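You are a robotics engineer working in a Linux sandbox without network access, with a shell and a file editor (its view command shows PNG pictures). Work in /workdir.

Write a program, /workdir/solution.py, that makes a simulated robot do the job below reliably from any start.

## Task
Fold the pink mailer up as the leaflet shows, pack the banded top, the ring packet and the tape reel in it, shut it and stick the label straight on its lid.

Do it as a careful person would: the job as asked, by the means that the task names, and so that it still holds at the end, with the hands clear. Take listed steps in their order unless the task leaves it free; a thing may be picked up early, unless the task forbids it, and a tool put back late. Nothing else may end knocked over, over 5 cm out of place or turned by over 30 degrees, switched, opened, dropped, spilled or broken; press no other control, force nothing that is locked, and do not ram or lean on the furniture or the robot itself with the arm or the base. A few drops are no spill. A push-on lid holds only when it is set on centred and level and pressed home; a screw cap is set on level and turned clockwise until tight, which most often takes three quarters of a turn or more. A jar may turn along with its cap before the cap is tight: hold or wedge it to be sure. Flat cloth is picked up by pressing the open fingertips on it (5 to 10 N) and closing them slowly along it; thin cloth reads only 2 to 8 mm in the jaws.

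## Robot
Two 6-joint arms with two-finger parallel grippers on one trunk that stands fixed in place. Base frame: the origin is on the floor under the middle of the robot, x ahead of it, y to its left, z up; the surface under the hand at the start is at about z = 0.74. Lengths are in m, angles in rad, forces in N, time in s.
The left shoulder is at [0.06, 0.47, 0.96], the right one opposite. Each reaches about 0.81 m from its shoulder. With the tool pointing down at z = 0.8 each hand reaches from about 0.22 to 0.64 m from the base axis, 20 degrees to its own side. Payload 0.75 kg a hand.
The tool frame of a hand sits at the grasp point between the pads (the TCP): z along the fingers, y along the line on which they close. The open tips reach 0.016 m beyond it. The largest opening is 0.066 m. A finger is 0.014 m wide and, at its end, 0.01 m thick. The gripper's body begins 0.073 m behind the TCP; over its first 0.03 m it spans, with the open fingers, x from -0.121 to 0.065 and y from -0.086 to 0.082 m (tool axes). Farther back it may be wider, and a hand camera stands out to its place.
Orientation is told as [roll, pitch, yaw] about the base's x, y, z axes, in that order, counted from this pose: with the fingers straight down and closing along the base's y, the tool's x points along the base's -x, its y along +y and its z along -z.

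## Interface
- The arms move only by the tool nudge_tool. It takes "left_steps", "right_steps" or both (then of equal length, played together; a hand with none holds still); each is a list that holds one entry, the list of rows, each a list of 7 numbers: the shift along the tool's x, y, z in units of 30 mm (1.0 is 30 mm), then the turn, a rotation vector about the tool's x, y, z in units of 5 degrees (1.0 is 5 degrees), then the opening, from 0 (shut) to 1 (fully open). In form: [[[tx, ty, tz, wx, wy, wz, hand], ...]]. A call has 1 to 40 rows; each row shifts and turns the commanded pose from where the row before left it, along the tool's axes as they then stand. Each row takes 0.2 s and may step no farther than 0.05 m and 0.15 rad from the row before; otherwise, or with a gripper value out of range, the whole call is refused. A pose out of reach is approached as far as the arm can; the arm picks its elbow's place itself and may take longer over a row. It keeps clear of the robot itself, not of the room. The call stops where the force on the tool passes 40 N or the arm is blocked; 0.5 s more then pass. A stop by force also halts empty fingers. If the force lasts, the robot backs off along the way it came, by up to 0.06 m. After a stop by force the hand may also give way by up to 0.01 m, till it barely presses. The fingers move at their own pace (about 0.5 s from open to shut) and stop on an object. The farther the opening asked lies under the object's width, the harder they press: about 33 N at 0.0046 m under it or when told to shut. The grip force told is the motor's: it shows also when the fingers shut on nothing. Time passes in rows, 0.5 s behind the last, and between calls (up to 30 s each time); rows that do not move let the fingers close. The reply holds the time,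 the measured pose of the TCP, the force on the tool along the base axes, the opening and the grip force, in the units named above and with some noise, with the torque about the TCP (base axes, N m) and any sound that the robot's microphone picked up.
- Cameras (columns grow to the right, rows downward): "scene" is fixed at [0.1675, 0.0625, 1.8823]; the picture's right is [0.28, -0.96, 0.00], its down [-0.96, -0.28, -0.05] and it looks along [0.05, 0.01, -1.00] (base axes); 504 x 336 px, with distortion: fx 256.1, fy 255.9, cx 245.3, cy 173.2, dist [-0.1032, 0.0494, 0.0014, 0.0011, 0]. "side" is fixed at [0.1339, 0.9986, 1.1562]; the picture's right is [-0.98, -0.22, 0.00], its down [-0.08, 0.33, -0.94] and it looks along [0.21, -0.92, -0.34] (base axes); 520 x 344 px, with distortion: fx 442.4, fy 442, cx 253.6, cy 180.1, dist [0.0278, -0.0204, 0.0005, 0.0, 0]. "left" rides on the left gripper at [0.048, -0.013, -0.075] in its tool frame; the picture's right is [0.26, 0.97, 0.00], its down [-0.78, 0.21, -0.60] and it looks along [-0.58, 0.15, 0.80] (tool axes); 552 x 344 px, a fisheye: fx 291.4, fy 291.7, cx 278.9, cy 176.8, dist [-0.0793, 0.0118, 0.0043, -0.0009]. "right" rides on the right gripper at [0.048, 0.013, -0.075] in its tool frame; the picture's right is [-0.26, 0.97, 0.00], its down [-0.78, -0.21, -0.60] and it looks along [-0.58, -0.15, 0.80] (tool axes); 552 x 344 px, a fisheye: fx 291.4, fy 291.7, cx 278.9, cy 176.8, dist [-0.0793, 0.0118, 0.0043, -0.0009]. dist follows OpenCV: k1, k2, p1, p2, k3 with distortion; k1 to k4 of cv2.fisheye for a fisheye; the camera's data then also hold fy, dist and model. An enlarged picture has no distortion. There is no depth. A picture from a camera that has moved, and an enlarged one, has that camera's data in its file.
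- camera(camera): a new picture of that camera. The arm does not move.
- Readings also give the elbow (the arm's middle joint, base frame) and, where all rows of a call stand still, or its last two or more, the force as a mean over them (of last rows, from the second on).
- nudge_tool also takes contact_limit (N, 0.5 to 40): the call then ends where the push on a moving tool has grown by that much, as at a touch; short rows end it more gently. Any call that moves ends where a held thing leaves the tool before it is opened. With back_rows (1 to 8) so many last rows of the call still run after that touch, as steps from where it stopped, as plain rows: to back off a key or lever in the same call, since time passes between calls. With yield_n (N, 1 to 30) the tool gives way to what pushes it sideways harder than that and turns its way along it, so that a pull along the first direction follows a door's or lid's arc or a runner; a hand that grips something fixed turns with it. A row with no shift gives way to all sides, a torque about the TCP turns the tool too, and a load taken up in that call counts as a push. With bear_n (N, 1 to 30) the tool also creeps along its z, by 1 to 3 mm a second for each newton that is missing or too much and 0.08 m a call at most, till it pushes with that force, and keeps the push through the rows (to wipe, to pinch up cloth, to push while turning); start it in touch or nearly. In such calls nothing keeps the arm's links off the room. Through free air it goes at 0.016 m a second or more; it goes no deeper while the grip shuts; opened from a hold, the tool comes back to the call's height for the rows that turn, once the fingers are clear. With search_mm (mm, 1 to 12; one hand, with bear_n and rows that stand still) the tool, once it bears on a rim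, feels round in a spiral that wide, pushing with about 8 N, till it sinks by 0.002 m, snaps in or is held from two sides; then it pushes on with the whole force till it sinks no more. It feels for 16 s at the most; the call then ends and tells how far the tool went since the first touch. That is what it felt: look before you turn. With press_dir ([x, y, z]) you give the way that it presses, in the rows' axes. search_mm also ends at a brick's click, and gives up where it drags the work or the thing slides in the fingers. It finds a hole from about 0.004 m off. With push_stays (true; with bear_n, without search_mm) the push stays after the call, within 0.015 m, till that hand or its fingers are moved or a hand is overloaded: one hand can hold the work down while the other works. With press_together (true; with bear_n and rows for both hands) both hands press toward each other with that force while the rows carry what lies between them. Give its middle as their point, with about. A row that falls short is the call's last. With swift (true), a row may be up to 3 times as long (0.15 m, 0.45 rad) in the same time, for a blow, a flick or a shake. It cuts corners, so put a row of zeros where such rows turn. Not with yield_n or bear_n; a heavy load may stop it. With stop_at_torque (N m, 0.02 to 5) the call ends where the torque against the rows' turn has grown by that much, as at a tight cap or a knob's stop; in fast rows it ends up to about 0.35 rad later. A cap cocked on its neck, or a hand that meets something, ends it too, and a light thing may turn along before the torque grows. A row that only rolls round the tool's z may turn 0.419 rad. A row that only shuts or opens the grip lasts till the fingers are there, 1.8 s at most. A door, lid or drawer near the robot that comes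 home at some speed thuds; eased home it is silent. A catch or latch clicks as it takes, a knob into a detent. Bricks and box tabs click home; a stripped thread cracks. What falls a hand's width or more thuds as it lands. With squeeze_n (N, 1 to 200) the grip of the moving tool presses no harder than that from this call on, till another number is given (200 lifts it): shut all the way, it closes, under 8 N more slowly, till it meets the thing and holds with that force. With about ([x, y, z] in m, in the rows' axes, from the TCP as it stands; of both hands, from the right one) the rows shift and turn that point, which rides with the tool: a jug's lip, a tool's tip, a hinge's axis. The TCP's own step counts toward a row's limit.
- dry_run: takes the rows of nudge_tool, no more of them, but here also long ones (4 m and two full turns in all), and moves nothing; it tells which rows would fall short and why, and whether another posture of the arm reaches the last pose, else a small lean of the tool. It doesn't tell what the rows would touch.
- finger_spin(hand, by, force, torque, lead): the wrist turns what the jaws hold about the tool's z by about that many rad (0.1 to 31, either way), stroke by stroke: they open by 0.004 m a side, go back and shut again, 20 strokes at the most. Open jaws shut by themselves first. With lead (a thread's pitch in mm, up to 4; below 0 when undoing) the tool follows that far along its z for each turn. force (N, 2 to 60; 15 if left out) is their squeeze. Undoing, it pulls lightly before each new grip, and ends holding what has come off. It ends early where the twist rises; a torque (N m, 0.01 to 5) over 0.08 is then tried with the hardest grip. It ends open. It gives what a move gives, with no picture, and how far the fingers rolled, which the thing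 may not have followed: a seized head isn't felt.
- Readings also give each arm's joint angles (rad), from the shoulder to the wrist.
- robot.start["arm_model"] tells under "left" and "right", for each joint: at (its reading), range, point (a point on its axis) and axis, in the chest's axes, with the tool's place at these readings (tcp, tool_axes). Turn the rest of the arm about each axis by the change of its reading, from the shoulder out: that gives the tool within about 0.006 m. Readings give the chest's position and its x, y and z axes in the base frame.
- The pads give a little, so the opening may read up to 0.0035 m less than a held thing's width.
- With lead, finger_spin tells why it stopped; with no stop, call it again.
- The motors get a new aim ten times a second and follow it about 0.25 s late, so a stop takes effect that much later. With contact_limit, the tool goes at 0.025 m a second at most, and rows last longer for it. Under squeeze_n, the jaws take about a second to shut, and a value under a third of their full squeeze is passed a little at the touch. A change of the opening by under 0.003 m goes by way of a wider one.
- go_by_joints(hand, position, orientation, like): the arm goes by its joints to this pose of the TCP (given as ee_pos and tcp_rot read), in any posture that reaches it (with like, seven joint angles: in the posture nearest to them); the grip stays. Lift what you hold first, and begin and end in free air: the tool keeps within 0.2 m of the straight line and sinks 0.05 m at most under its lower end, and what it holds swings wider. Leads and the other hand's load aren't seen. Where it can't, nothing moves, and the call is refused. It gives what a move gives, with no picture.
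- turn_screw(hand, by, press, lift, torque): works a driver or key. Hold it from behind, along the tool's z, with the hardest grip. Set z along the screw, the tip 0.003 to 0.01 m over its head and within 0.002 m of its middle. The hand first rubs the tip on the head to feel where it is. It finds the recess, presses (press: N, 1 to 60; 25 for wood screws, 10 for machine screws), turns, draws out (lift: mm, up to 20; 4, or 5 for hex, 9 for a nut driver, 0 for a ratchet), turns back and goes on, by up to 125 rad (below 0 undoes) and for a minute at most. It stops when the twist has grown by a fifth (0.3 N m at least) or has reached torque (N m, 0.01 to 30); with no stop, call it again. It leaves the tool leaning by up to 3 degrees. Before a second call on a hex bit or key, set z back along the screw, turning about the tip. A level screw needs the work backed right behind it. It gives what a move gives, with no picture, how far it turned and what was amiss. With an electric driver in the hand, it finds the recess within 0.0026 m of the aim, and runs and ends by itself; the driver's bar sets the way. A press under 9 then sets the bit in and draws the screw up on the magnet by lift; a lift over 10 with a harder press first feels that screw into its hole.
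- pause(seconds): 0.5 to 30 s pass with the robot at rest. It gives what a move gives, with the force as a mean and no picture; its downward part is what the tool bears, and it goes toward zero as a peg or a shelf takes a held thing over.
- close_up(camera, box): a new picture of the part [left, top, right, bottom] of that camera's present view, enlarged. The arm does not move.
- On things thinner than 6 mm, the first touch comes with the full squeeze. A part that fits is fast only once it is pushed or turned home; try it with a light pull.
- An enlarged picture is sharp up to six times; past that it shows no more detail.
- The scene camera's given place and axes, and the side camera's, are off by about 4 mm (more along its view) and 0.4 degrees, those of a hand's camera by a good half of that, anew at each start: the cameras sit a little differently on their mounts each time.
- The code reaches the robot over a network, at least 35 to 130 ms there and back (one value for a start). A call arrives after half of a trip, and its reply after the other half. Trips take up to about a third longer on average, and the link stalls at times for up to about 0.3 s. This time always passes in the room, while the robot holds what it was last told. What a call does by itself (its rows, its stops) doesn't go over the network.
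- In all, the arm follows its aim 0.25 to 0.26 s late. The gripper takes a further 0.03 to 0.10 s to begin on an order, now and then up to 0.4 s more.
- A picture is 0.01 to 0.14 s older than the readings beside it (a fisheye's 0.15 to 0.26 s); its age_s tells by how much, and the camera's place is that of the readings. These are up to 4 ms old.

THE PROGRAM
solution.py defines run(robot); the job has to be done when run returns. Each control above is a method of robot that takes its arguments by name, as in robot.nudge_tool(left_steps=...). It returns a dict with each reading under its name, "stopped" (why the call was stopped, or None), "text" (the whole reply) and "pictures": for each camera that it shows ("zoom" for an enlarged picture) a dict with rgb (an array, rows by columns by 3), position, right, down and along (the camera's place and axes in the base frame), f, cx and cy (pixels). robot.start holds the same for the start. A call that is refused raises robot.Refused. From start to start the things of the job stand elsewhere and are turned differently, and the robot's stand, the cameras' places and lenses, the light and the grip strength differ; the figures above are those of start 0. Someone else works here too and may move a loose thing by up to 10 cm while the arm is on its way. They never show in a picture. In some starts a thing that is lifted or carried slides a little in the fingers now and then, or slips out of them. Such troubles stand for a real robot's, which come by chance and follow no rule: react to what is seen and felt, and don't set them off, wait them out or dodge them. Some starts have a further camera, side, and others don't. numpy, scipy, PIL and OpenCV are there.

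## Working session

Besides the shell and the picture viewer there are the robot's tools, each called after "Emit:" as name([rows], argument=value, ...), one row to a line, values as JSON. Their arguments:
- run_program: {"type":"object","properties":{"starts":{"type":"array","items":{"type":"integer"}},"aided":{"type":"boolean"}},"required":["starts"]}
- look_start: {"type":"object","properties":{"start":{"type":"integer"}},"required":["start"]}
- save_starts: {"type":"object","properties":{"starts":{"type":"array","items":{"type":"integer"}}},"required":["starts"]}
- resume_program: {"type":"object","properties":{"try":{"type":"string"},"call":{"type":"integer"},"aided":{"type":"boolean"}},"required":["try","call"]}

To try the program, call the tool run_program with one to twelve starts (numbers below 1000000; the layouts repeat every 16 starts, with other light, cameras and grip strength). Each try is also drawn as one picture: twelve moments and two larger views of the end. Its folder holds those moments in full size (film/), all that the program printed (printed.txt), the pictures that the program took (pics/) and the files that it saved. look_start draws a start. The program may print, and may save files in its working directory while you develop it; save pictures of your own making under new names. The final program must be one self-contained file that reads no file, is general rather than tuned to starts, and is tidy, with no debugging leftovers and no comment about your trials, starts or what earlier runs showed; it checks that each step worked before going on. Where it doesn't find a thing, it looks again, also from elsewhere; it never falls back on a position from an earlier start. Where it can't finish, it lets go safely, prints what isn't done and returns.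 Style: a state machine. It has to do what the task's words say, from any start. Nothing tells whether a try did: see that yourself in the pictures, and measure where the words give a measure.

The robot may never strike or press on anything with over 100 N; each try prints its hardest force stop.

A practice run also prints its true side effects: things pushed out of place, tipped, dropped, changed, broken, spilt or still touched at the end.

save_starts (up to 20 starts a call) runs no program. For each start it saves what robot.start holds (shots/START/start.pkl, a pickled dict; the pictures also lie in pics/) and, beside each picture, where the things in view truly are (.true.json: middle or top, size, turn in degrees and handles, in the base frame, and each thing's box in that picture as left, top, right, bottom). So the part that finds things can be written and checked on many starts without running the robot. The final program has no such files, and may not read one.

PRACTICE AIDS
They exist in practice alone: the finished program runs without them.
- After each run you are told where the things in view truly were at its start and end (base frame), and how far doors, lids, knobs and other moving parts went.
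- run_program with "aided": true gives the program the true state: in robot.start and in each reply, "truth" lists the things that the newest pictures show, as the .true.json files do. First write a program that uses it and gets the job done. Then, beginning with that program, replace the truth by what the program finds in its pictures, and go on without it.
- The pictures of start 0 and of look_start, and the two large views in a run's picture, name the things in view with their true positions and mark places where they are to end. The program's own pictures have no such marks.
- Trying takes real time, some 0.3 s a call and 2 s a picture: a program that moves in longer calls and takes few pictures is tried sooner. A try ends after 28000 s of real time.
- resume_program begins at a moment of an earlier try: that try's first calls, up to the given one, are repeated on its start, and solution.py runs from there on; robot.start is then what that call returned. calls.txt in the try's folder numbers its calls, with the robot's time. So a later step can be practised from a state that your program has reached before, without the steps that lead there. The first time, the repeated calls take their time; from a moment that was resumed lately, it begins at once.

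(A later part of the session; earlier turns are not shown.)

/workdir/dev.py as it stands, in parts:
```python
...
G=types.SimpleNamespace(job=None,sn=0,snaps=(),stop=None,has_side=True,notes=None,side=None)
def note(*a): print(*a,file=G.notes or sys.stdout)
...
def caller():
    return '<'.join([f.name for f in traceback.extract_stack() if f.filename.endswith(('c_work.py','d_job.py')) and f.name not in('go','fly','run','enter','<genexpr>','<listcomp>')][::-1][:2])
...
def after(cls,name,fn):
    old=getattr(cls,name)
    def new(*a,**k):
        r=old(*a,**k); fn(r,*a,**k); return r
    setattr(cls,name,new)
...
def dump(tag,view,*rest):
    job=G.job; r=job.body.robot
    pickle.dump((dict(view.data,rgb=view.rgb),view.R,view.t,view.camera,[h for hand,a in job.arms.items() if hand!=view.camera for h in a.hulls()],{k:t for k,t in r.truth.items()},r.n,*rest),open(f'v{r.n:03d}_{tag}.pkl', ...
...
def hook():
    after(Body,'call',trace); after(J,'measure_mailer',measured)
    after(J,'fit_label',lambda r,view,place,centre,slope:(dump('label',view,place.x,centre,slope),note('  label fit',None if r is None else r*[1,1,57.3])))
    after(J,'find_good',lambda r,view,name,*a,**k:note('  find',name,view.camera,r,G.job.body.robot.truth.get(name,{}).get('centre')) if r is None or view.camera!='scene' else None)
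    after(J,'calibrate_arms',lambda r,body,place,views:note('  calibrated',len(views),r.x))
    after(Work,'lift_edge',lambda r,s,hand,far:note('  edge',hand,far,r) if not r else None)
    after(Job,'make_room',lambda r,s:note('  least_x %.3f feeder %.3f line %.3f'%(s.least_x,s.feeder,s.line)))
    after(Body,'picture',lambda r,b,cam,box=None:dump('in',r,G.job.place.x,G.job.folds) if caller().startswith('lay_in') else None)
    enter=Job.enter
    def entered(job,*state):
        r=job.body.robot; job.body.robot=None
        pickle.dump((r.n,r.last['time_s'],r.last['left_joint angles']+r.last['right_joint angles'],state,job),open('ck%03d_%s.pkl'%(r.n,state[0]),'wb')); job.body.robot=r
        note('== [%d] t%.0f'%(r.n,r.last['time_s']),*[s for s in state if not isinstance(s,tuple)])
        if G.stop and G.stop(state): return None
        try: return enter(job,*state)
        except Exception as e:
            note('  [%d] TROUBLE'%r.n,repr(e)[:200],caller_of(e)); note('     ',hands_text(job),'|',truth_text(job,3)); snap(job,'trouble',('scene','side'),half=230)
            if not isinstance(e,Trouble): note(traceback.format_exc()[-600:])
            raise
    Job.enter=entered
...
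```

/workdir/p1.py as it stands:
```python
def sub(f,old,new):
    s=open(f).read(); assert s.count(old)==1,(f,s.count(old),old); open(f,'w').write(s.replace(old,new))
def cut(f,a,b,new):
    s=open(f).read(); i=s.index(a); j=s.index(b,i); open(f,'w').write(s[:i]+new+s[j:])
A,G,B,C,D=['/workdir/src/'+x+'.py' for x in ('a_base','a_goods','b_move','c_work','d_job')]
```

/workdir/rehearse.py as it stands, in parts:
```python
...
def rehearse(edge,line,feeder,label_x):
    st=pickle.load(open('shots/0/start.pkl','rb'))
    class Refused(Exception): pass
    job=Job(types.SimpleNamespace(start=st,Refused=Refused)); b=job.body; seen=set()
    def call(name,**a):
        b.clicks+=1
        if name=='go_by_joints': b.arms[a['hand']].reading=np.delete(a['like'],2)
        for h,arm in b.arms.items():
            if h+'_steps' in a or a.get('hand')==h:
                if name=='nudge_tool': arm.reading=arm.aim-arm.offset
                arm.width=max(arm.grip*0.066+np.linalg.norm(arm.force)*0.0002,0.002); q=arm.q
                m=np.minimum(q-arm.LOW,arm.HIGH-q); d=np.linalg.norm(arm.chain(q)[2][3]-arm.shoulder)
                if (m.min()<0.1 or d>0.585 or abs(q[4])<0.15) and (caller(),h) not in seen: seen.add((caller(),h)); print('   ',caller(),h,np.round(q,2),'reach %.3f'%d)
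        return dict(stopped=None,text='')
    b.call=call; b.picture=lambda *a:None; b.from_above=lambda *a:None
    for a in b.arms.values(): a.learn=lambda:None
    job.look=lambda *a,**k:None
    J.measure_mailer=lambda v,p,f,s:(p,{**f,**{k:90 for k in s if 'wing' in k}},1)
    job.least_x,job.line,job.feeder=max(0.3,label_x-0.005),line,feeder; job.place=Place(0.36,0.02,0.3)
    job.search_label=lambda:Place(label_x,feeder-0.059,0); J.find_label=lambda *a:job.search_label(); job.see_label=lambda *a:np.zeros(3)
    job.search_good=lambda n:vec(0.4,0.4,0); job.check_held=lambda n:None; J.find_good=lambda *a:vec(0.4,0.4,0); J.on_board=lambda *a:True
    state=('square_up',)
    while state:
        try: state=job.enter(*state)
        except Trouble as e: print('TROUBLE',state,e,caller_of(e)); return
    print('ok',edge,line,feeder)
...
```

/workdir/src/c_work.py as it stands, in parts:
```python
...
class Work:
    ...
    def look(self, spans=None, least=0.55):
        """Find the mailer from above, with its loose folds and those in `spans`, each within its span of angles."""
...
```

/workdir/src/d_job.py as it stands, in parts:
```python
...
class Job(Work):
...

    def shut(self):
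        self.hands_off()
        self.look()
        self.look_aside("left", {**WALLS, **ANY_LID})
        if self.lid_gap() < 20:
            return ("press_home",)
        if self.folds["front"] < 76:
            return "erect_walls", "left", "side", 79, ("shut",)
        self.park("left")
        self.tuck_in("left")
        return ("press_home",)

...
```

```bash
cd /workdir; cat src/a_base.py
```

```text
"""Fold a roll-end mailer, pack three goods in it, shut it and label it."""
import re
from collections import Counter
from contextlib import suppress

import cv2
import numpy as np
from scipy.ndimage import map_coordinates
from scipy.optimize import least_squares
from scipy.spatial.transform import Rotation

MM = 0.001
TABLE = 0.74
HANDS = ("left", "right")
SIGN = {"left": -1, "right": 1}
EX, EY, EZ = np.eye(3)
DOWN = np.diag([-1.0, 1.0, -1.0])


class Trouble(Exception):
    """A step that could not be done."""


class Refusal(Trouble):
    """A move that the robot refused or cannot make."""


def require(condition, complaint):
    if not condition:
        raise Trouble(complaint)


def other(hand):
    return "left" if hand == "right" else "right"


def vec(*x):
    return np.array(x, float)


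def unit(v):
    v = np.asarray(v, float)
    return v / (np.linalg.norm(v, axis=-1, keepdims=True) + 1e-12)


def turn(v):
    return Rotation.from_rotvec(v).as_matrix()


def turn_of(R):
    return Rotation.from_matrix(R).as_rotvec()


def rot_y(a):
    c, s = np.cos(a), np.sin(a)
    return np.array([[c, 0, s], [0, 1, 0], [-s, 0, c]])


def rot_z(a):
    c, s = np.cos(a), np.sin(a)
    return np.array([[c, -s, 0], [s, c, 0], [0, 0, 1]])


def wrap(a, period=2 * np.pi):
    return (a + period / 2) % period - period / 2


def ramp(x, zero, one):
    return np.clip((x - zero) / (one - zero), 0, 1)


def corners(low, high, z):
    return np.array([(x, y, z) for x in (low[0], high[0]) for y in (low[1], high[1])], float)


def cuboid(low, high):
    return np.r_[corners(low, high, low[2]), corners(low, high, high[2])]


def sind(a):
    return np.sin(np.radians(a))


def cosd(a):
    return np.cos(np.radians(a))


# ---------------------------------------------------------------- arms

class Arm:
    """Kinematics of one arm, with its joints' offsets, sag and friction. Poses are those of the fingertips."""

    UPPER = vec(0.05955, 0, 0.3)
    FOREARM, TO_TCP, TO_TIP = 0.3, 0.1997, 0.2157
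    LOW = vec(-3.05, -1.81, 0.04, -3.05, -1.83, -3.05)
    HIGH = vec(3.05, 1.22, 3.10, 3.05, 2.19, 3.05)
    STIFFNESS = vec(80, 265, 340, 30, 90, 30)
    PLAY = vec(2.5, 0, 0, 3, 3.5, 3.3) * 1e-3
    # The gripper's rail, camera and bracket, then its fingers and the wrist, as boxes in the tool's axes (mm).
    PARTS = np.array([((-30, -86, -117), (30, 86, -89)), ((35, -30, -115), (66, 30, -88)),
                      ((-121, -25, -160), (-35, 25, -113)), ((-20, -55, -90), (20, 55, -10)),
                      ((-45, -45, -260), (45, 45, -113))])

    def __init__(self, hand, start):
        self.hand, self.side = hand, SIGN[hand]
        self.shoulder = np.array(start["chest position"]) + vec(0.06, -0.47 * self.side, 0)
        self.mirror = vec(self.side, 1, 1, self.side, 1, self.side)
        self.offset = np.zeros(6)
        self.mount = np.zeros(6)
        self.lag = np.array([[0, 3.7, 3.3, 12, 7, 0], [0, 0.7, -0.2, 12, 7, 0]]) * 1e-3
        self.lag_samples = np.ones((2, 6))
        self.bias = np.zeros(6)
        self.lean = np.zeros(6)
        self.travel = np.zeros(6)
        self.force = np.zeros(3)
        self.grip = 1.0
        self.read(start)
        self.aim = self.q.copy()
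        self.command = self.q.copy()

    def read(self, reply):
        self.reading = np.delete(reply[self.hand + "_joint angles"], 2)
        self.width = reply[self.hand + "_width"]
        self.load = np.array(reply[self.hand + "_force"])

    @property
    def q(self):
        return self.reading + self.offset

    def chain(self, q, length=TO_TIP):
        q = q * self.mirror
        R0 = rot_z(q[0])
        R1 = R0 @ rot_y(q[1])
        elbow = self.shoulder + R1 @ self.UPPER
        R2 = R1 @ rot_y(q[2])
        wrist = elbow + R2[:, 2] * self.FOREARM
        R3 = R2 @ rot_z(q[3])
        R = R3 @ rot_y(q[4]) @ rot_z(q[5])
        points = np.array([self.shoulder, self.shoulder, elbow, wrist, wrist, wrist])
        axes = np.array([EZ, R0[:, 1], R0[:, 1], R2[:, 2], R3[:, 1], R[:, 2]]) * self.mirror[:, None]
        return wrist + R[:, 2] * length, R, points, axes

    def pose(self, q=None):
        return self.chain(self.q if q is None else q)[:2]

    def solve(self, p, R, near):
        """Joint angles for a pose, in the posture nearest to `near`; None if there are none."""
        w = p - R[:, 2] * self.TO_TIP - self.shoulder
        upper, d = np.linalg.norm(self.UPPER), np.linalg.norm(w)
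        if not 0.1 < d < upper + self.FOREARM - 1e-4:
            return None
        crook = np.arctan2(self.UPPER[0], self.UPPER[2])
        bend = np.arccos((d * d - upper ** 2 - self.FOREARM ** 2) / (2 * upper * self.FOREARM))
        lift = np.arctan2(self.FOREARM * np.sin(bend), upper + self.FOREARM * np.cos(bend))
        q0, q1, q2 = np.arctan2(w[1], w[0]), np.arctan2(np.hypot(w[0], w[1]), w[2]) - lift - crook, bend + crook
        W = (rot_z(q0) @ rot_y(q1 + q2)).T @ R
        q3, q4, q5 = np.arctan2(W[1, 2], W[0, 2]), np.arccos(np.clip(W[2, 2], -1, 1)), np.arctan2(W[2, 1], -W[2, 0])
        both = [vec(q0, q1, q2, q3, q4, q5) * self.mirror,
                vec(q0, q1, q2, wrap(q3 + np.pi), -q4, wrap(q5 + np.pi)) * self.mirror]
        q = min(both, key=lambda x: np.abs(x - near).sum())
        return q if (q > self.LOW).all() and (q < self.HIGH).all() else None

    def reach(self, p, R, near):
        q = self.solve(p, R, near)
        if q is None:
            raise Refusal("the %s hand cannot reach a pose it needs" % self.hand)
        return q

    def hulls(self):
        """Sets of points, each of which encloses a part of the arm."""
        p, R, joints, _ = self.chain(self.q)
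        thick = cuboid([-0.04] * 3, [0.04] * 3)
        return [p + cuboid(*part) * MM @ R.T for part in self.PARTS] + [np.r_[joints[2] + thick, joints[3] + thick]]

    def weight(self, q):
        """The torques that gravity puts on the joints."""
        p, R, points, axes = self.chain(q)
        masses = ((0.8, (points[1] + points[2]) / 2, 1), (0.7, (points[2] + 2 * points[3]) / 3, 2),
                  (0.3, points[3], 3), (0.9, p - 0.126 * R[:, 2] - 0.01 * R[:, 0], 5))
        torque = np.zeros(6)
        for mass, centre, last in masses:
            torque[:last + 1] += (np.cross(centre - points, -9.81 * mass * EZ) * axes).sum(1)[:last + 1]
        return torque

    def trail(self, q, lean):
        """How far the joints rest from their command, having last moved in the directions `lean`."""
        return self.weight(q) * (self.lag[0] * (1 - lean) + self.lag[1] * (1 + lean)) / 2 - self.PLAY * lean

    def learn(self):
        """Refine the shoulder's and the elbow's friction from a move that has just ended in free air."""
        for j in (1, 2):
            if abs(self.travel[j]) > 0.015:
                k = int(self.travel[j] > 0)
                self.lag_samples[k, j] += 1
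                seen = (self.reading[j] - self.command[j]) / self.weight(self.q)[j]
                self.lag[k, j] += (seen - self.lag[k, j]) / min(self.lag_samples[k, j], 8)

    def halted(self):
        """After a stop the arm is left where it stands, pushing on nothing."""
        self.command, self.aim = self.reading - self.trail(self.q, 0), self.q
        self.force, self.lean, self.bias = np.zeros(3), np.zeros(6), np.zeros(6)

    def row_to(self, q, grip, force):
        """The row that brings the joints to q and pushes with `force`, with sag and friction allowed for."""
        step = q - self.aim
        self.lean = np.clip(self.lean + step / 0.002, -1, 1)
        self.travel = np.where(self.travel * step < 0, 0, self.travel) + step
        p, _, points, axes = self.chain(q)
        push = (np.cross(p - points, force) * axes).sum(1) / self.STIFFNESS
        command = q - self.offset - self.trail(q, self.lean) - self.bias + push
        p0, R0 = self.chain(self.command, self.TO_TCP)[:2]
        p1, R1 = self.chain(command, self.TO_TCP)[:2]
        self.aim, self.command, self.grip, self.force = q, command, grip, force
        return [*(R0.T @ (p1 - p0) / 0.03), *(np.degrees(turn_of(R0.T @ R1)) / 5), float(grip)]


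# ---------------------------------------------------------------- pictures

class View:
    """A picture with the place of its camera."""

    def __init__(self, picture):
        self.data = {k: v for k, v in picture.items() if k != "rgb"}
        self.rgb = picture["rgb"]
        u, _, vt = np.linalg.svd(np.array([picture["right"], picture["down"], picture["along"]]).T)
        self.R, self.t = u @ vt, np.array(picture["position"])
        self.told = self.R, self.t
        smooth = cv2.GaussianBlur(self.rgb.astype(np.float32), (0, 0), 0.7)
        self.light = smooth.mean(2)
        self.pink = (smooth[..., 0] - smooth[..., 1]) / (self.light + 20)
        self.dark = 0.47 * np.percentile(self.light, 88)
        bright = self.light > self.dark
        excess = self.pink - np.percentile(self.pink[self.light > 1.6 * self.dark], 20)
        pink = excess > np.interp(self.light / self.dark, [0.9, 1.2, 1.7], [0.25, 0.16, 0.085])
        self.evidence = np.where(pink, 1.0, -1.0 * bright).astype(np.float32)
        self.blocked = np.zeros_like(self.evidence)

    def project(self, P, R=None, t=None):
        X = (np.asarray(P) - (self.t if t is None else t)) @ (self.R if R is None else R)
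        d, k = self.data, self.data.get("dist")
        if d.get("model") == "fisheye":
            r = np.hypot(X[..., 0], X[..., 1]) + 1e-12
            a = np.minimum(np.arctan2(r, X[..., 2]), 1.4)
            s = a * (1 + k[0] * a ** 2 + k[1] * a ** 4 + k[2] * a ** 6 + k[3] * a ** 8) / r
            x, y = X[..., 0] * s, X[..., 1] * s
        else:
            z = np.maximum(X[..., 2], 1e-3)
            x, y = X[..., 0] / z, X[..., 1] / z
            if d.get("model") == "radial":
                r2 = x * x + y * y
                s = 1 + k[0] * r2 + k[1] * r2 ** 2 + k[4] * r2 ** 3
                x, y = (x * s + 2 * k[2] * x * y + k[3] * (r2 + 2 * x * x),
                        y * s + k[2] * (r2 + 2 * y * y) + 2 * k[3] * x * y)
        return np.stack([d["f"] * x + d["cx"], d.get("fy", d["f"]) * y + d["cy"]], -1)

    def hide(self, hulls):
        """Disregard what is not pink within the outlines of these sets of points."""
        mask = np.zeros(self.light.shape, np.uint8)
        for points in hulls:
            cv2.fillConvexPoly(mask, cv2.convexHull(np.clip(self.project(points), -9000, 9000).astype(np.int32)), 1)
        hidden = (mask > 0) & (self.evidence < 1)
        self.evidence[hidden], self.blocked = 0, hidden.astype(np.float32)

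    def inside(self, q, margin=2):
        h, w = self.light.shape
        return (q[..., 0] > margin) & (q[..., 0] < w - 1 - margin) & (q[..., 1] > margin) & (q[..., 1] < h - 1 - margin)

    @staticmethod
    def sample(image, q):
        return map_coordinates(image, [q[..., 1], q[..., 0]], order=1, mode="nearest")

    def pink_edges(self, q, normal, reach):
        """For each pixel q: how far along its normal the pink ends, and whether it does."""
        s, k = np.arange(-reach - 2.5, reach + 2.51, 0.5), 5
        xy = q[:, None] + normal[:, None] * s[None, :, None]
        pink, light = self.sample(self.pink, xy), self.sample(self.light, xy)
        ends = np.maximum(*(self.sample(self.evidence, xy + gap * normal[:, None]) for gap in (2, 5))) < 0.5
        beyond = (light > 0.9 * self.dark) & (self.sample(self.blocked, xy) < 0.5) & ends
        drop = (pink[:, :-2 * k] - pink[:, 2 * k:]) * beyond[:, 2 * k:] * (light[:, :-2 * k] > 0.75 * self.dark)
        first, rows = np.argmax(drop - 0.0005 * np.abs(s[k:-k]), 1), np.arange(len(q))
        step = (pink * (light + 20))[rows[:, None], first[:, None] + np.arange(2 * k + 1)]
        share = np.clip((step - step[:, -1:]) / (step[:, :1] - step[:, -1:] + 1e-6), 0, 1).sum(1)
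        return s[first] + 0.5 * (share - 0.5), self.inside(xy).all(1) & (drop[rows, first] > 0.075)

    def match_outline(self, P, N, reach):
        """Which points P of a flat outline with normals N show as an edge, with the edge's pixels and normals."""
        q = self.project(P)
        along = self.project(P + np.cross(N, EZ) * MM) - q
        normal = unit(np.stack([along[:, 1], -along[:, 0]], 1))
        normal *= np.sign((normal * (self.project(P + N * MM) - q)).sum(1))[:, None]
        shift, seen = self.pink_edges(q, normal, reach)
        seen &= (P - self.t) @ self.R[:, 2] > 0.03
        return seen, (q + normal * shift[:, None])[seen], normal[seen]


# ---------------------------------------------------------------- the flat blank
# The mailer's frame: u to its right, v to its back, w up, in mm from the middle of the floor's underside.

CARD = 2.7
BLANK_HALF = [
    [(0, -110.6), (5.6, -112.2), (9.5, -115.8), (11, -121.3), (80, -121.3)],
    [(81, -119.4), (99.2, -118.1), (124, -103.8), (124, -55.8), (120, -51.5)],
    [(125, -50.4), (156.3, -50.4)], [(157, -46.3), (232.8, -43), (232.8, -11)],
    [(232.8, 11), (232.8, 43), (157, 46.3)], [(156.3, 50.4), (125, 50.4)],
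    [(120, 52), (124, 56.5), (124, 104), (99.4, 118.5), (82, 119.6)],
    [(76, 125), (82, 125.7), (93, 129.3), (103.4, 134.7), (113.8, 142), (125, 152.4), (135.2, 164.2), (135.2, 187),
     (73, 210)],
    [(67, 219), (67, 262), (65.3, 269.8), (60.5, 277), (53.5, 281.6), (45.5, 283.3), (0, 283.3)]]


def blank_outline(step=4):
    P, N = [], []
    for line in BLANK_HALF:
        for a, b in zip(np.array(line), np.array(line[1:])):
            n, d = max(1, int(np.linalg.norm(b - a) / step)), unit(b - a)
            for t in (np.arange(n) + 0.5) / n:
                u, v = a + (b - a) * t
                P += [(u, v, CARD), (-u, v, CARD)]
                N += [(d[1], -d[0], 0), (-d[1], -d[0], 0)]
    return np.array(P), np.array(N)


class Place:
    """Where the mailer stands: the middle of its floor, and its turn from square to the robot."""

    def __init__(self, x, y, yaw):
        self.x = vec(x, y, yaw)
        self.origin, self.R = vec(x, y, TABLE), rot_z(yaw - np.pi / 2)

    def at(self, P):
        return np.asarray(P, float) * MM @ self.R.T + self.origin

    def local(self, P):
        return (np.asarray(P) - self.origin) @ self.R / MM


# ---------------------------------------------------------------- the mailer as hinged panels

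def panel_table():
    """name: (parent, a point of the crease, the way out from it, outline), all as they lie in the flat blank."""
    def both(half):
        return half + [(-u, v) for u, v in half[::-1] if u]

    ear = [(80, 51.7), (120, 51.7), (124, 56), (124, 104), (99.3, 118.3), (80, 119.6)]
    table = {
        "floor": (None, None, None, both([(83.2, -49), (83.2, 49)])),
        "front": ("floor", (0, -49), (0, -1), both(BLANK_HALF[0] + [(80, -49)])),
        "back": ("floor", (0, 49), (0, 1), both([(80, 49), (80, 122.2)])),
        "lid": ("back", (0, 122.2), (0, 1), both([(72.5, 122.2), (72.5, 217.3)])),
        "tuck": ("lid", (0, 217.3), (0, 1), both([(67, 217.3)] + BLANK_HALF[-1][1:-1]))}
    for side, s in SIGN.items():
        for name, parent, u, outline in (
                ("front ear", "front", 80, [(u, -v) for u, v in ear[::-1]]),
                ("back ear", "back", 80, ear),
                ("wing", "lid", 72.5, [(72.5, 125)] + BLANK_HALF[-2][1:-1] + [(72.5, 210.2)]),
                ("outer", "floor", 83.2, [(83.2, -50.4), (156.2, -50.4), (156.2, 50.4), (83.2, 50.4)]),
                ("top", side + " outer", 156.2, [(156.2, -46.3), (163, -46.3), (163, 46.3), (156.2, 46.3)]),
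                ("inner", side + " top", 163, [(163, -46.3), (232.8, -43), (232.8, 43), (163, 46.3)])):
            table[side + " " + name] = (parent, (s * u, 0), (s, 0), [(s * u, v) for u, v in outline[::s]])
    return table


PANELS = panel_table()


def panel_frames(folds):
    """For each panel, the turn and shift that take it from the flat blank to where these folds (degrees) put it."""
    frames = {"floor": (np.eye(3), np.zeros(3))}
    for name, (parent, crease, out, _) in PANELS.items():
        if parent:
            R0, t0 = frames[parent]
            R, c = turn(vec(out[1], -out[0], 0) * np.radians(folds.get(name, 0))), vec(*crease, CARD / 2)
            frames[name] = R0 @ R, R0 @ (c - R @ c) + t0
    return frames


def panel_rims(step=5):
    """Points round each panel's outline, the directions along it, and the panels they belong to."""
    points, along, owner = [], [], []
    for i, (_, _, _, outline) in enumerate(PANELS.values()):
        corners = np.array(outline, float)
        for a, b in zip(corners, np.roll(corners, -1, 0)):
            n = int(np.ceil(np.linalg.norm(b - a) / step))
            points += [a + (b - a) * t for t in np.arange(n) / n]
            along += [(b - a) / n] * n
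            owner += [i] * n
    return np.array(points), np.array(along), np.array(owner)


RIM, RIM_STEP, RIM_OWNER = panel_rims()


def rim_points(place, folds, eye, shift=0.0):
    """The rims of the faces that the mailer turns toward an eye, in the base frame."""
    frames = panel_frames(folds)
    R, t = (np.array([frames[name][k] for name in PANELS]) for k in (0, 1))
    upper = ((place.local(eye) - t) * R[:, :, 2]).sum(1) > CARD / 2
    flat = np.c_[RIM + shift * RIM_STEP, CARD * upper[RIM_OWNER]]
    return place.at(np.einsum("nij,nj->ni", R[RIM_OWNER], flat) + t[RIM_OWNER])


def silhouette(view, place, folds):
    q = np.round(np.clip(view.project(rim_points(place, folds, view.t)), -2000, 2000) * 16).astype(np.int32)
    mask = np.zeros(view.light.shape, np.uint8)
    for i in range(len(PANELS)):
        cv2.fillPoly(mask, [q[RIM_OWNER == i]], 1, shift=4)
    return mask


def likeness(view, place, folds):
    """How much pink the mailer's silhouette covers, less the bright background that it covers."""
    return float(view.evidence[silhouette(view, place, folds) > 0].sum())


def boundary(view, place, folds):
    """The pixels of the rim points, their outward normals, and which of them lie on the silhouette's edge."""
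    mask, P = silhouette(view, place, folds).astype(np.float32), rim_points(place, folds, view.t, 0.5)
    q = view.project(P)
    along = view.project(rim_points(place, folds, view.t, 0.7)) - q
    normal = unit(np.c_[along[:, 1], -along[:, 0]])
    ahead, behind = (view.sample(mask, q + s * 3 * normal) for s in (1, -1))
    return q, normal * np.sign(behind - ahead)[:, None], (np.abs(behind - ahead) > 0.9) & view.inside(q)


def agreement(view, place, folds):
    """The share of the silhouette's edge, of what is not hidden, that has pink inside it and none outside."""
    q, normal, edge = boundary(view, place, folds)
    step = 5 * MM * view.data["f"] / np.linalg.norm(view.t - place.origin)
    inner, outer = (np.round(view.sample(view.evidence, q[edge] + s * step * normal[edge])) for s in (-1, 1))
    good, bad = (inner > 0) & (outer < 0), (inner < 0) | (outer > 0)
    return good.sum() / (good.sum() + bad.sum() + 5)


def find_mailer(view, place, folds):
    """The place, within 0.15 m and 45 degrees of a given one, where the mailer's silhouette covers the pink best."""
    evidence = cv2.resize(view.evidence, None, fx=0.5, fy=0.5, interpolation=cv2.INTER_AREA)
    middle = place.at((0, 0, 40))
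    pixels = (view.project(middle + 0.01 * np.array([EX, EY])) - view.project(middle)) / 0.01 / 2
    reach = int(0.15 * np.linalg.norm(pixels[0]))
    evidence = cv2.copyMakeBorder(evidence, *[reach] * 4, cv2.BORDER_CONSTANT, value=0)
    best = (-np.inf,)
    for yaw in place.x[2] + np.radians(np.arange(-45, 46, 3)):
        mask = silhouette(view, Place(*place.x[:2], yaw), folds).astype(np.float32)
        score = cv2.matchTemplate(evidence, cv2.resize(mask, None, fx=0.5, fy=0.5, interpolation=cv2.INTER_AREA), cv2.TM_CCORR)
        _, top, _, at = cv2.minMaxLoc(score)
        best = max(best, (top, *(place.x[:2] + np.linalg.solve(pixels.T, vec(*at) - reach)), yaw))
    return Place(*best[1:])


def fit_mailer(view, place, folds, loose, reaches):
    """Fit the place and the folds named in `loose`, each within its span, to the pink edges in a view.
    Gives both, and how uncertain each loose fold is."""
    def model(x):
        return Place(*x[:3]), {**folds, **dict(zip(loose, x[3:]))}

    x = guess = np.r_[place.x, [folds[name] for name in loose]]
    prior = np.r_[0.01, 0.01, 0.08, [20] * len(loose)]
    bounds = np.array([(-np.inf, np.inf)] * 3 + [(low - 1, high + 1) for low, high in loose.values()]).T
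    for reach in reaches:
        q, normal, edge = boundary(view, *model(x))
        shift, seen = view.pink_edges(q, normal, reach)
        seen &= edge
        found, normal = (q + normal * shift[:, None])[seen], normal[seen]

        def misfit(y):
            return np.r_[((view.project(rim_points(*model(y), view.t, 0.5)[seen]) - found) * normal).sum(1),
                         (y - guess) / prior * 0.5]

        fit = least_squares(misfit, x, bounds=bounds, loss="cauchy", f_scale=max(reach / 5, 0.7), x_scale=prior, max_nfev=12)
        x = fit.x
    doubt = np.sqrt(np.diag(np.linalg.inv(fit.jac.T @ fit.jac + np.diag(0.01 / prior ** 2))))
    return *model(x), dict(zip(loose, doubt[3:]))


def measure_mailer(view, place, folds, spans):
    """The mailer's place near a given one, its folds with those in `spans` measured where they show, and how well it fits."""
    fitted = dict(folds)
    trust = 350 * (view.data["f"] * MM / np.linalg.norm(view.t - place.origin)) ** 2
    for reaches in ((20, 10, 5), (6, 4, 3)):
        for name, (low, high) in spans.items():
            believed = np.clip(fitted.get(name, 0), low, high)
            fitted[name] = max([believed, *np.arange(low, high + 1, 3)],
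                               key=lambda a: likeness(view, place, {**fitted, name: a}) + trust * (a == believed))
        place, fitted, doubt = fit_mailer(view, place, fitted, spans, reaches)
    return place, {**folds, **{name: fitted[name] for name in spans if doubt[name] < 5}}, agreement(view, place, fitted)
```

```bash
cd /workdir; cat src/a_goods.py
```

```text
# ---------------------------------------------------------------- the goods and the label

BOARD = 0.009
GOODS = {"banded top": (115, 50, 17), "ring packet": (58, 42, 16), "tape reel": (50, 50, 16)}


class Plan:
    """A picture laid flat at some height, as lightness, redness and blueness relative to the table's."""

    def __init__(self, view, low, high, z, cell):
        self.xs, self.ys = (np.arange(a, b, cell) for a, b in zip(low, high))
        self.cell = cell / MM
        points = np.stack(np.meshgrid(self.xs, self.ys, [z], indexing="ij"), -1)[:, :, 0]
        q = view.project(points)
        self.seen = view.inside(q) & ((points - view.t) @ view.R[:, 2] > 0.02)
        r, g, b = np.log(cv2.GaussianBlur(view.rgb.astype(np.float32), (0, 0), 0.9) + 4).transpose(2, 0, 1)
        channels = (r + g + b) / 3, r - g, b - g
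        table = (view.light > 0.6 * np.percentile(view.light, 90)) & (np.abs(r - g - 0.04) < 0.12)
        self.light, self.red, self.blue = (view.sample(c - np.median(c[table]), q) for c in channels)

    def response(self, evidence, pattern):
        return cv2.filter2D((evidence * self.seen).astype(np.float32), -1, pattern.astype(np.float32),
                            borderType=cv2.BORDER_CONSTANT)

    def grid(self, reach, yaw=0.0):
        """The cells of a pattern in mm, along and across a direction."""
        steps = np.arange(-int(reach / self.cell), int(reach / self.cell) + 1) * self.cell
        x, y = np.meshgrid(steps, steps, indexing="ij")
        return x * np.cos(yaw) + y * np.sin(yaw), y * np.cos(yaw) - x * np.sin(yaw)

    def peak(self, score):
        i, j = np.unravel_index(score.argmax(), score.shape)
        return float(score[i, j]), self.xs[i], self.ys[j]

    def rectangle(self, evidence, length, width, gap=0):
        """The best (score, x, y, yaw) for a rectangle of evidence with none round it nor in a gap across its middle."""
        def attempt(yaw):
            along, across = np.abs(self.grid(np.hypot(length, width) / 2 + 10, yaw))
            out = np.maximum(along - length / 2, across - width / 2)
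            inside = ramp(-np.maximum(out, gap / 2 - along if gap else out), -self.cell / 2, self.cell / 2)
            return *self.peak(self.response(evidence, (inside - (1 - inside) * (out < 8)) / inside.sum())), yaw

        best = max(attempt(yaw) for yaw in np.radians(np.arange(0, 180, 8)))
        return max(attempt(best[3] + step) for step in np.radians(np.arange(-5, 5.1, 1)))

    def disc(self, evidence, diameter):
        """The best (score, x, y, 0) for a disc of evidence that is lighter than what is round it."""
        x, y = self.grid(diameter / 2 + 6)
        radius = np.hypot(x, y) + 1e-6
        rim, inside = ramp(np.abs(radius - diameter / 2), 2.5, 1), radius < diameter / 2 - 2
        slope = np.gradient(cv2.GaussianBlur(self.light, (0, 0), 1.2 / self.cell), self.cell)
        steep = np.hypot(*slope) + 0.01
        edge = -sum(self.response(s / steep, rim * d / radius / rim.sum()) for s, d in zip(slope, (x, y)))
        return *self.peak(edge * self.response(evidence, inside / inside.sum())), 0.0


def find_good(view, name, low, high, z, cell=0.002):
    """Where one of the goods lies between two corners, and its turn; None if it does not show."""
    plan, (length, width, _) = Plan(view, low, high, z, cell), GOODS[name]
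    if name == "banded top":
        gold = ramp(plan.blue, -0.09, -0.16) * ramp(plan.red, 0.24, 0.18) * ramp(plan.red, -0.12, -0.05)
        found = plan.rectangle(gold * ramp(plan.light, -1.2, -0.9), length, width, gap=42)
    elif name == "ring packet":
        found = plan.rectangle(ramp(plan.blue, 0.01, 0.05) * ramp(plan.red, -0.08, -0.18), length, width)
    else:
        white = ramp(plan.light, -0.4, -0.2) * ramp(np.abs(plan.red), 0.14, 0.09) * ramp(plan.blue, -0.12, -0.07)
        found = plan.disc(white, width)
    return vec(*found[1:]) if found[0] > 0.35 else None


def on_board(view, point):
    """Whether the green board shows at a point."""
    plan = Plan(view, point - 0.008, point + 0.008, TABLE + BOARD, MM)
    return (plan.red[plan.seen] < -0.18).sum() > 0.15 * plan.seen.sum()


def board_edge(plan):
    """The least y at which the green board shows."""
    green = cv2.erode(((plan.red < -0.18) & (plan.blue < 0) & plan.seen).astype(np.uint8), np.ones((3, 3), np.uint8))
    columns = np.flatnonzero(green[plan.xs < 0.5].sum(0) > 2)
    return plan.ys[columns[0] - 1] if len(columns) else np.inf


def footprint(name, spot):
    half = vec(*GOODS[name][:2]) * MM / 2
    return corners(-half, half, 0) @ rot_z(spot[2]).T + vec(*spot[:2], 0)


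def free_spot(plan, name, spot, others, least_y):
    """The level, empty place nearest to a thing at which it lies beyond `least_y` and there is room for the fingers."""
    radius = np.hypot(*GOODS[name][:2]) * MM / 2
    disc = np.hypot(*plan.grid(radius / MM + 8)) < radius / MM + 8
    green = plan.response(plan.red < -0.18, disc / disc.sum())
    bare = plan.response((np.abs(plan.red) < 0.1) & (np.abs(plan.blue) < 0.1), disc / disc.sum())
    x, y = np.meshgrid(plan.xs, plan.ys, indexing="ij")
    cost = np.hypot(x - spot[0], y - spot[1]) + 3 * (1 - np.maximum(green, bare))
    for other, at in others.items():
        cost += 5 * np.maximum(0, radius + np.hypot(*GOODS[other][:2]) * MM / 2 + 0.02 - np.hypot(x - at[0], y - at[1]))
    cost[(y < least_y + radius) | (y > 0.58) | (x < 0.28) | (x > 0.5)] = np.inf
    i, j = np.unravel_index(cost.argmin(), cost.shape)
    return vec(x[i, j], y[i, j], TABLE + 0.003 + BOARD * (green[i, j] > 0.1))


FEEDER_TOP = TABLE + 0.075
LABEL_PINCH = (17, -35)
LABEL_DROOP = np.radians(2)


def find_label(view, low, high, cell=0.002, yaws=np.arange(-42, 43, 6)):
    """The place of the label on its dark feeder, with v along it toward its top line; None if it does not show."""
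    plan = Plan(view, low, high, FEEDER_TOP, cell)
    bright = ramp(plan.light, -0.75, -0.3) - 0.5

    def attempt(yaw):
        v, u = plan.grid(125, yaw)
        label = ramp(np.maximum(np.abs(u) - 30, np.abs(v) - 42.5), plan.cell / 2, -plan.cell / 2)
        top = (np.abs(u) < 54) & (v > -12) & (v < 70)
        return *plan.peak(plan.response(bright, top * (2 * label - 1) / top.sum())), yaw

    best = max(attempt(yaw) for yaw in np.radians(yaws))
    best = max(attempt(best[3] + step) for step in np.radians(np.arange(-4, 4.1, 1)))
    return Place(*best[1:]) if best[0] > 0.38 else None


def label_outline():
    t = np.linspace(-0.9, 0.9, 25)
    sides = [(np.c_[30 * s + 0 * t, 42.5 * t], (s, 0)) for s in (1, -1)] + [(np.c_[30 * t, 42.5 * s + 0 * t], (0, s)) for s in (1, -1)]
    return np.concatenate([P for P, _ in sides]), np.concatenate([np.tile([*N, 0], (len(t), 1)) for _, N in sides])


def fit_label(view, place, centre, slope):
    """The label over the pink lid, near `centre` in the mailer's frame and rising by `slope` along u and v.
    Gives how far it is off along u and v (mm) and its turn, or None if it does not show."""
    P, N = label_outline()
    P = np.c_[P / np.sqrt(1 + slope ** 2), P / np.sqrt(1 + slope ** 2) @ slope]

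    def outline(x):
        return place.at(P @ rot_z(x[2]).T + centre + [x[0], x[1], 0])

    x = np.zeros(3)
    for reach in (24, 12, 6, 4):
        seen, edge, normal = view.match_outline(outline(x), -N @ (place.R @ rot_z(x[2])).T, reach)
        if seen.sum() < 30:
            return None
        fit = least_squares(lambda y: np.r_[((view.project(outline(y)[seen]) - edge) * normal).sum(1), y * [0.05, 0.05, 2]],
                            x, loss="cauchy", f_scale=reach / 6, x_scale=[1, 1, 0.02])
        x = fit.x
    return x if (np.abs(fit.fun[:-3]) < 1.5).sum() > 35 else None
```

```bash
cd /workdir; cat > /tmp/e.py <<'EOF'
from p1 import *
sub('/workdir/dev.py',"""    after(Work,'lift_edge',lambda r,s,hand,far:note('  edge',hand,far,r) if not r else None)\n""","")
sub('/workdir/dev.py',"""if caller().startswith('lay_in') else None)""","""if caller().startswith('lay_in') else dump('pick',r,G.job.place.x,G.job.folds) if caller().startswith('pick') else None)""")
sub(D,"""    def shut(self):
""","""    def shut(self, upright=76):
""")
sub(D,"""        if self.folds["front"] < 76:
            return "erect_walls", "left", "side", 79, ("shut",)""","""        if self.folds["front"] < upright:
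            return "erect_walls", "left", "side", 79, ("shut", 0)""")
sub('/workdir/rehearse.py',"""                arm.width=max(""","""                arm.load=-arm.force*1.3; arm.width=max(""")
sub('/workdir/rehearse.py',"""    job.look=lambda *a,**k:None
""","""    def look(*a,**k):
        if job.folds.get('back',0)==80: job.folds['back']=85
    job.look=look
""")
EOF
python /tmp/e.py 2>&1 || PYTHONPATH=/workdir python /tmp/e.py; time timeout 550 python rehearse.py
```

```text
ok 0.18 -0.05 -0.33
ok 0.25 -0.05 -0.33
    enter_fork<tip_blank right [ 0.58  1.16  0.87 -1.88 -0.87  2.78] reach 0.572
ok 0.25 0.07 -0.215
ok 0.18 0.07 -0.215
ok 0.2 0.0 -0.378
real	0m19.821s
user	0m19.162s
sys	0m0.283s
```

```bash
cd /workdir; grep -c "lift_edge" dev.py; grep -n "def shut" -A10 src/d_job.py; cat solution.py
```

```text
0
226:    def shut(self, upright=76):
227-        self.hands_off()
228-        self.look()
229-        self.look_aside("left", {**WALLS, **ANY_LID})
230-        if self.lid_gap() < 20:
231-            return ("press_home",)
232-        if self.folds["front"] < upright:
233-            return "erect_walls", "left", "side", 79, ("shut", 0)
234-        self.park("left")
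235-        self.tuck_in("left")
236-        return ("press_home",)
import sys; sys.path.insert(0,'/workdir')
from dev import whole
def run(robot): whole(robot)
```

Emit:
run_program(starts=[48,49,50,51,52,53,54,55,56,57,58,59], aided=true)

```text
start 48: the program ran to its end; ended at 823 s after 414 calls; force stops 2, the hardest at 48 N; side effects: none; picture: runs/096_start48/film.png
truly, at the start (base frame, m): pink mailer middle [0.26, 0.005, 0.741], turned -114.0 degrees; banded top middle [0.398, 0.374, 0.757], turned -94.0 degrees; pink mailer inside top [0.264, 0.003, 0.743], turned -114.0 degrees; ring packet middle [0.309, 0.487, 0.748], turned 176.0 degrees; tape reel middle [0.251, 0.37, 0.757], turned -98.0 degrees; label middle [0.276, -0.337, 0.815], turned -91.0 degrees; small green board middle [0.329, 0.384, 0.744], turned -98.0 degrees; pink mailer back wall middle [0.339, -0.03, 0.741], turned to -0.0 degrees (shut 90.0, open 0.0); pink mailer left inner wall middle [0.342, 0.187, 0.741], turned to 0.0 degrees (shut 90.0, open 0.0); pink mailer right back ear middle [0.296, -0.122, 0.741], turned to 0.0 degrees (shut 90.0, open 0.0); pink mailer right outer wall middle [0.211, -0.104, 0.741], turned to -0.0 degrees (shut 90.0, open 0.0); pink mailer left back ear middle [0.379, 0.064, 0.741], turned to 0.0 degrees (shut 90.0, open 0.0); pink mailer front wall middle [0.183, 0.04, 0.741], turned to -0.0 degrees (shut 90.0, open 0.0); pink mailer lid middle [0.415, -0.064, 0.741], turned to -0.0 degrees (shut 90.0, open 0.0); pink mailer left outer wall middle [0.309, 0.115, 0.741], turned to -0.0 degrees (shut 90.0, open 0.0); pink mailer left wall top middle [0.326, 0.151, 0.741], turned to 0.0 degrees (shut 90.0, open 0.0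)
truly, at the end (base frame, m): pink mailer middle [0.501, -0.035, 0.741], turned -112.0 degrees; banded top middle [0.398, 0.374, 0.757], turned -94.0 degrees; pink mailer inside top [0.505, -0.037, 0.743], turned -112.0 degrees; ring packet middle [0.309, 0.487, 0.748], turned 176.0 degrees; tape reel middle [0.251, 0.37, 0.757], turned -98.0 degrees; label middle [0.276, -0.337, 0.815], turned -91.0 degrees; label feeder middle [0.317, -0.338, 0.777], turned -91.0 degrees; small green board middle [0.329, 0.384, 0.744], turned -98.0 degrees; skirt on a hanger middle [0.498, -0.725, 1.092], turned -178.0 degrees; pink mailer right inner wall middle [0.428, -0.22, 0.742], turned to -0.1 degrees (shut 90.0, open 0.0); pink mailer right lid wing middle [0.523, -0.15, 0.86], turned to -1.5 degrees (shut 90.0, open 0.0); pink mailer right wall top middle [0.442, -0.184, 0.742], turned to 1.0 degrees (shut 90.0, open 0.0); pink mailer right outer wall middle [0.457, -0.147, 0.741], turned to -0.0 degrees (shut 90.0, open 0.0); pink mailer right front ear middle [0.441, -0.101, 0.778], turned to 80.9 degrees (shut 90.0, open 0.0); pink mailer right back ear middle [0.5, -0.127, 0.779], turned to 74.1 degrees (shut 90.0, open 0.0); blouse on a hanger middle [0.494, -0.802, 1.118], turned 178.0 degrees
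truly, parts that move: pink mailer back wall turns from 90 (shut) to 0 (open) degrees: -0 at the start, -0.7 to 92.5 on the way, 83.6 at the end; pink mailer left inner wall turns from 90 (shut) to 0 (open) degrees: 0 at the start, -0.7 to 111.1 on the way, 64.6 at the end; pink mailer right back ear turns from 90 (shut) to 0 (open) degrees: 0 at the start, -13.9 to 154.1 on the way, 74.1 at the end; pink mailer right outer wall turns from 90 (shut) to 0 (open) degrees: -0 at the start, -2.2 to 5.1 on the way, -0 at the end; pink mailer left back ear turns from 90 (shut) to 0 (open) degrees: 0 at the start, -13.9 to 147.8 on the way, 107.9 at the end; pink mailer front wall turns from 90 (shut) to 0 (open) degrees: -0 at the start, -0 to 140.7 on the way, 84 at the end; pink mailer lid turns from 90 (shut) to 0 (open) degrees: -0 at the start, -0 to 9 on the way, 0.8 at the end; pink mailer left outer wall turns from 90 (shut) to 0 (open) degrees: -0 at the start, -1.9 to 90.5 on the way, 60.5 at the end
Stopped: the left hand cannot reach a pose it needs. Not done: fold the mailer up; pack the banded top; pack the ring packet; pack the tape reel; shut the lid; stick the label on.

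start 49: the program ran to its end; ended at 759 s after 372 calls; force stops 1, the hardest at 42 N; side effects: none; picture: runs/096_start49/film.png
truly, at the start (base frame, m): pink mailer middle [0.307, 0.043, 0.741], turned -75.0 degrees; banded top middle [0.45, 0.558, 0.748], turned 163.0 degrees; pink mailer inside top [0.311, 0.044, 0.743], turned -75.0 degrees; ring packet middle [0.35, 0.44, 0.757], turned -98.0 degrees; tape reel middle [0.263, 0.293, 0.75], turned 0.0 degrees; label middle [0.329, -0.308, 0.815], turned -92.0 degrees; small green board middle [0.355, 0.42, 0.744], turned -90.0 degrees; pink mailer front wall middle [0.225, 0.022, 0.741], turned to -0.0 degrees (shut 90.0, open 0.0); pink mailer right front ear middle [0.252, -0.076, 0.741], turned to -0.0 degrees (shut 90.0, open 0.0); pink mailer right outer wall middle [0.337, -0.073, 0.741], turned to -0.0 degrees (shut 90.0, open 0.0); pink mailer back wall middle [0.39, 0.065, 0.741], turned to -0.0 degrees (shut 90.0, open 0.0); pink mailer right wall top middle [0.348, -0.111, 0.741], turned to 0.0 degrees (shut 90.0, open 0.0); pink mailer right back ear middle [0.414, -0.034, 0.741], turned to 0.0 degrees (shut 90.0, open 0.0); pink mailer left front ear middle [0.2, 0.12, 0.741], turned to -0.0 degrees (shut 90.0, open 0.0); pink mailer left outer wall middle [0.277, 0.159, 0.742], turned to 0.0 degrees (shut 90.0, open 0.0); pink mailer right inner wall middle [0.357, -0.149, 0.741], turned to 0.0 degrees (shut 90.0, open 0.0)
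truly, at the end (base frame, m): pink mailer middle [0.406, 0.04, 0.742], turned -86.0 degrees; banded top middle [0.45, 0.558, 0.748], turned 163.0 degrees; pink mailer inside top [0.41, 0.04, 0.743], turned -86.0 degrees; ring packet middle [0.35, 0.44, 0.757], turned -98.0 degrees; tape reel middle [0.291, 0.394, 0.757], turned 0.0 degrees; label middle [0.329, -0.308, 0.815], turned -92.0 degrees; label feeder middle [0.37, -0.309, 0.777], turned -92.0 degrees; small green board middle [0.355, 0.42, 0.744], turned -90.0 degrees; pink mailer left inner wall middle [0.393, 0.214, 0.778], turned to 38.3 degrees (shut 90.0, open 0.0); skirt on a hanger middle [0.548, -0.675, 1.092], turned -178.0 degrees; pink mailer left lid wing middle [0.461, 0.143, 0.86], turned to 1.3 degrees (shut 90.0, open 0.0); pink mailer left wall top middle [0.394, 0.199, 0.743], turned to 30.2 degrees (shut 90.0, open 0.0); pink mailer left front ear middle [0.346, 0.137, 0.776], turned to -1.2 degrees (shut 90.0, open 0.0); pink mailer left outer wall middle [0.397, 0.159, 0.742], turned to -0.0 degrees (shut 90.0, open 0.0); pink mailer left back ear middle [0.458, 0.144, 0.775], turned to -17.7 degrees (shut 90.0, open 0.0); pink mailer right inner wall middle [0.421, -0.158, 0.749], turned to -0.1 degrees (shut 90.0, open 0.0)
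truly, parts that move: pink mailer front wall turns from 90 (shut) to 0 (open) degrees: -0 at the start, -0 to 141.7 on the way, 84.5 at the end; pink mailer right front ear turns from 90 (shut) to 0 (open) degrees: -0 at the start, -10.6 to 158.3 on the way, 91.7 at the end; pink mailer right outer wall turns from 90 (shut) to 0 (open) degrees: -0 at the start, -0.3 to 20.3 on the way, 3.5 at the end; pink mailer back wall turns from 90 (shut) to 0 (open) degrees: -0 at the start, -0.6 to 93 on the way, 82.6 at the end; pink mailer right wall top turns from 90 (shut) to 0 (open) degrees: 0 at the start, 0 to 1.3 on the way, 1 at the end; pink mailer right back ear turns from 90 (shut) to 0 (open) degrees: 0 at the start, -11.7 to 154.7 on the way, 72.8 at the end; pink mailer left front ear turns from 90 (shut) to 0 (open) degrees: -0 at the start, -10.6 to 1.7 on the way, -1.2 at the end; pink mailer left outer wall turns from 90 (shut) to 0 (open) degrees: 0 at the start, -7.7 to 4.5 on the way, -0 at the end
Stopped: the tab of the left side wall did not click. Not done: fold the mailer up; pack the banded top; pack the ring packet; pack the tape reel; shut the lid; stick the label on.

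start 50: the program ran to its end; ended at 811 s after 392 calls; force stops 0; side effects: none; picture: runs/096_start50/film.png
truly, at the start (base frame, m): pink mailer middle [0.247, -0.004, 0.741], turned -64.0 degrees; banded top middle [0.423, 0.333, 0.757], turned -91.0 degrees; pink mailer inside top [0.251, -0.002, 0.743], turned -64.0 degrees; ring packet middle [0.35, 0.359, 0.757], turned -103.0 degrees; tape reel middle [0.276, 0.321, 0.757], turned -95.0 degrees; label middle [0.274, -0.375, 0.815], turned -90.0 degrees; pink mailer back wall middle [0.324, 0.033, 0.741], turned to -0.0 degrees (shut 90.0, open 0.0); pink mailer right back ear middle [0.367, -0.059, 0.741], turned to 0.0 degrees (shut 90.0, open 0.0); pink mailer right outer wall middle [0.299, -0.112, 0.741], turned to -0.0 degrees (shut 90.0, open 0.0); pink mailer front wall middle [0.17, -0.041, 0.741], turned to -0.0 degrees (shut 90.0, open 0.0); small green board middle [0.353, 0.339, 0.744], turned -95.0 degrees; pink mailer left back ear middle [0.278, 0.124, 0.741], turned to 0.0 degrees (shut 90.0, open 0.0); pink mailer lid middle [0.4, 0.07, 0.741], turned to -0.0 degrees (shut 90.0, open 0.0); pink mailer left outer wall middle [0.195, 0.104, 0.741], turned to -0.0 degrees (shut 90.0, open 0.0); pink mailer right front ear middle [0.215, -0.132, 0.741], turned to -0.0 degrees (shut 90.0, open 0.0); pink mailer right wall top middle [0.316, -0.148, 0.741], turned to 0.0 degrees (shut 90.0, open 0.0)
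truly, at the end (base frame, m): pink mailer middle [0.413, -0.012, 0.741], turned -85.0 degrees; banded top middle [0.423, 0.333, 0.757], turned -91.0 degrees; pink mailer inside top [0.417, -0.012, 0.743], turned -85.0 degrees; ring packet middle [0.35, 0.359, 0.757], turned -103.0 degrees; tape reel middle [0.276, 0.321, 0.757], turned -95.0 degrees; label middle [0.274, -0.375, 0.815], turned -90.0 degrees; label feeder middle [0.315, -0.375, 0.777], turned -90.0 degrees; small green board middle [0.353, 0.339, 0.744], turned -95.0 degrees; pink mailer left inner wall middle [0.396, 0.17, 0.772], turned to 52.3 degrees (shut 90.0, open 0.0); pink mailer right inner wall middle [0.431, -0.21, 0.75], turned to 0.0 degrees (shut 90.0, open 0.0); pink mailer left lid wing middle [0.464, 0.092, 0.86], turned to 1.3 degrees (shut 90.0, open 0.0); pink mailer right lid wing middle [0.483, -0.105, 0.86], turned to 0.1 degrees (shut 90.0, open 0.0); pink mailer right wall top middle [0.427, -0.171, 0.747], turned to 1.1 degrees (shut 90.0, open 0.0); skirt on a hanger middle [0.498, -0.775, 1.092], turned -178.0 degrees; pink mailer left wall top middle [0.398, 0.147, 0.742], turned to 3.8 degrees (shut 90.0, open 0.0); pink mailer right front ear middle [0.388, -0.096, 0.779], turned to 85.2 degrees (shut 90.0, open 0.0)
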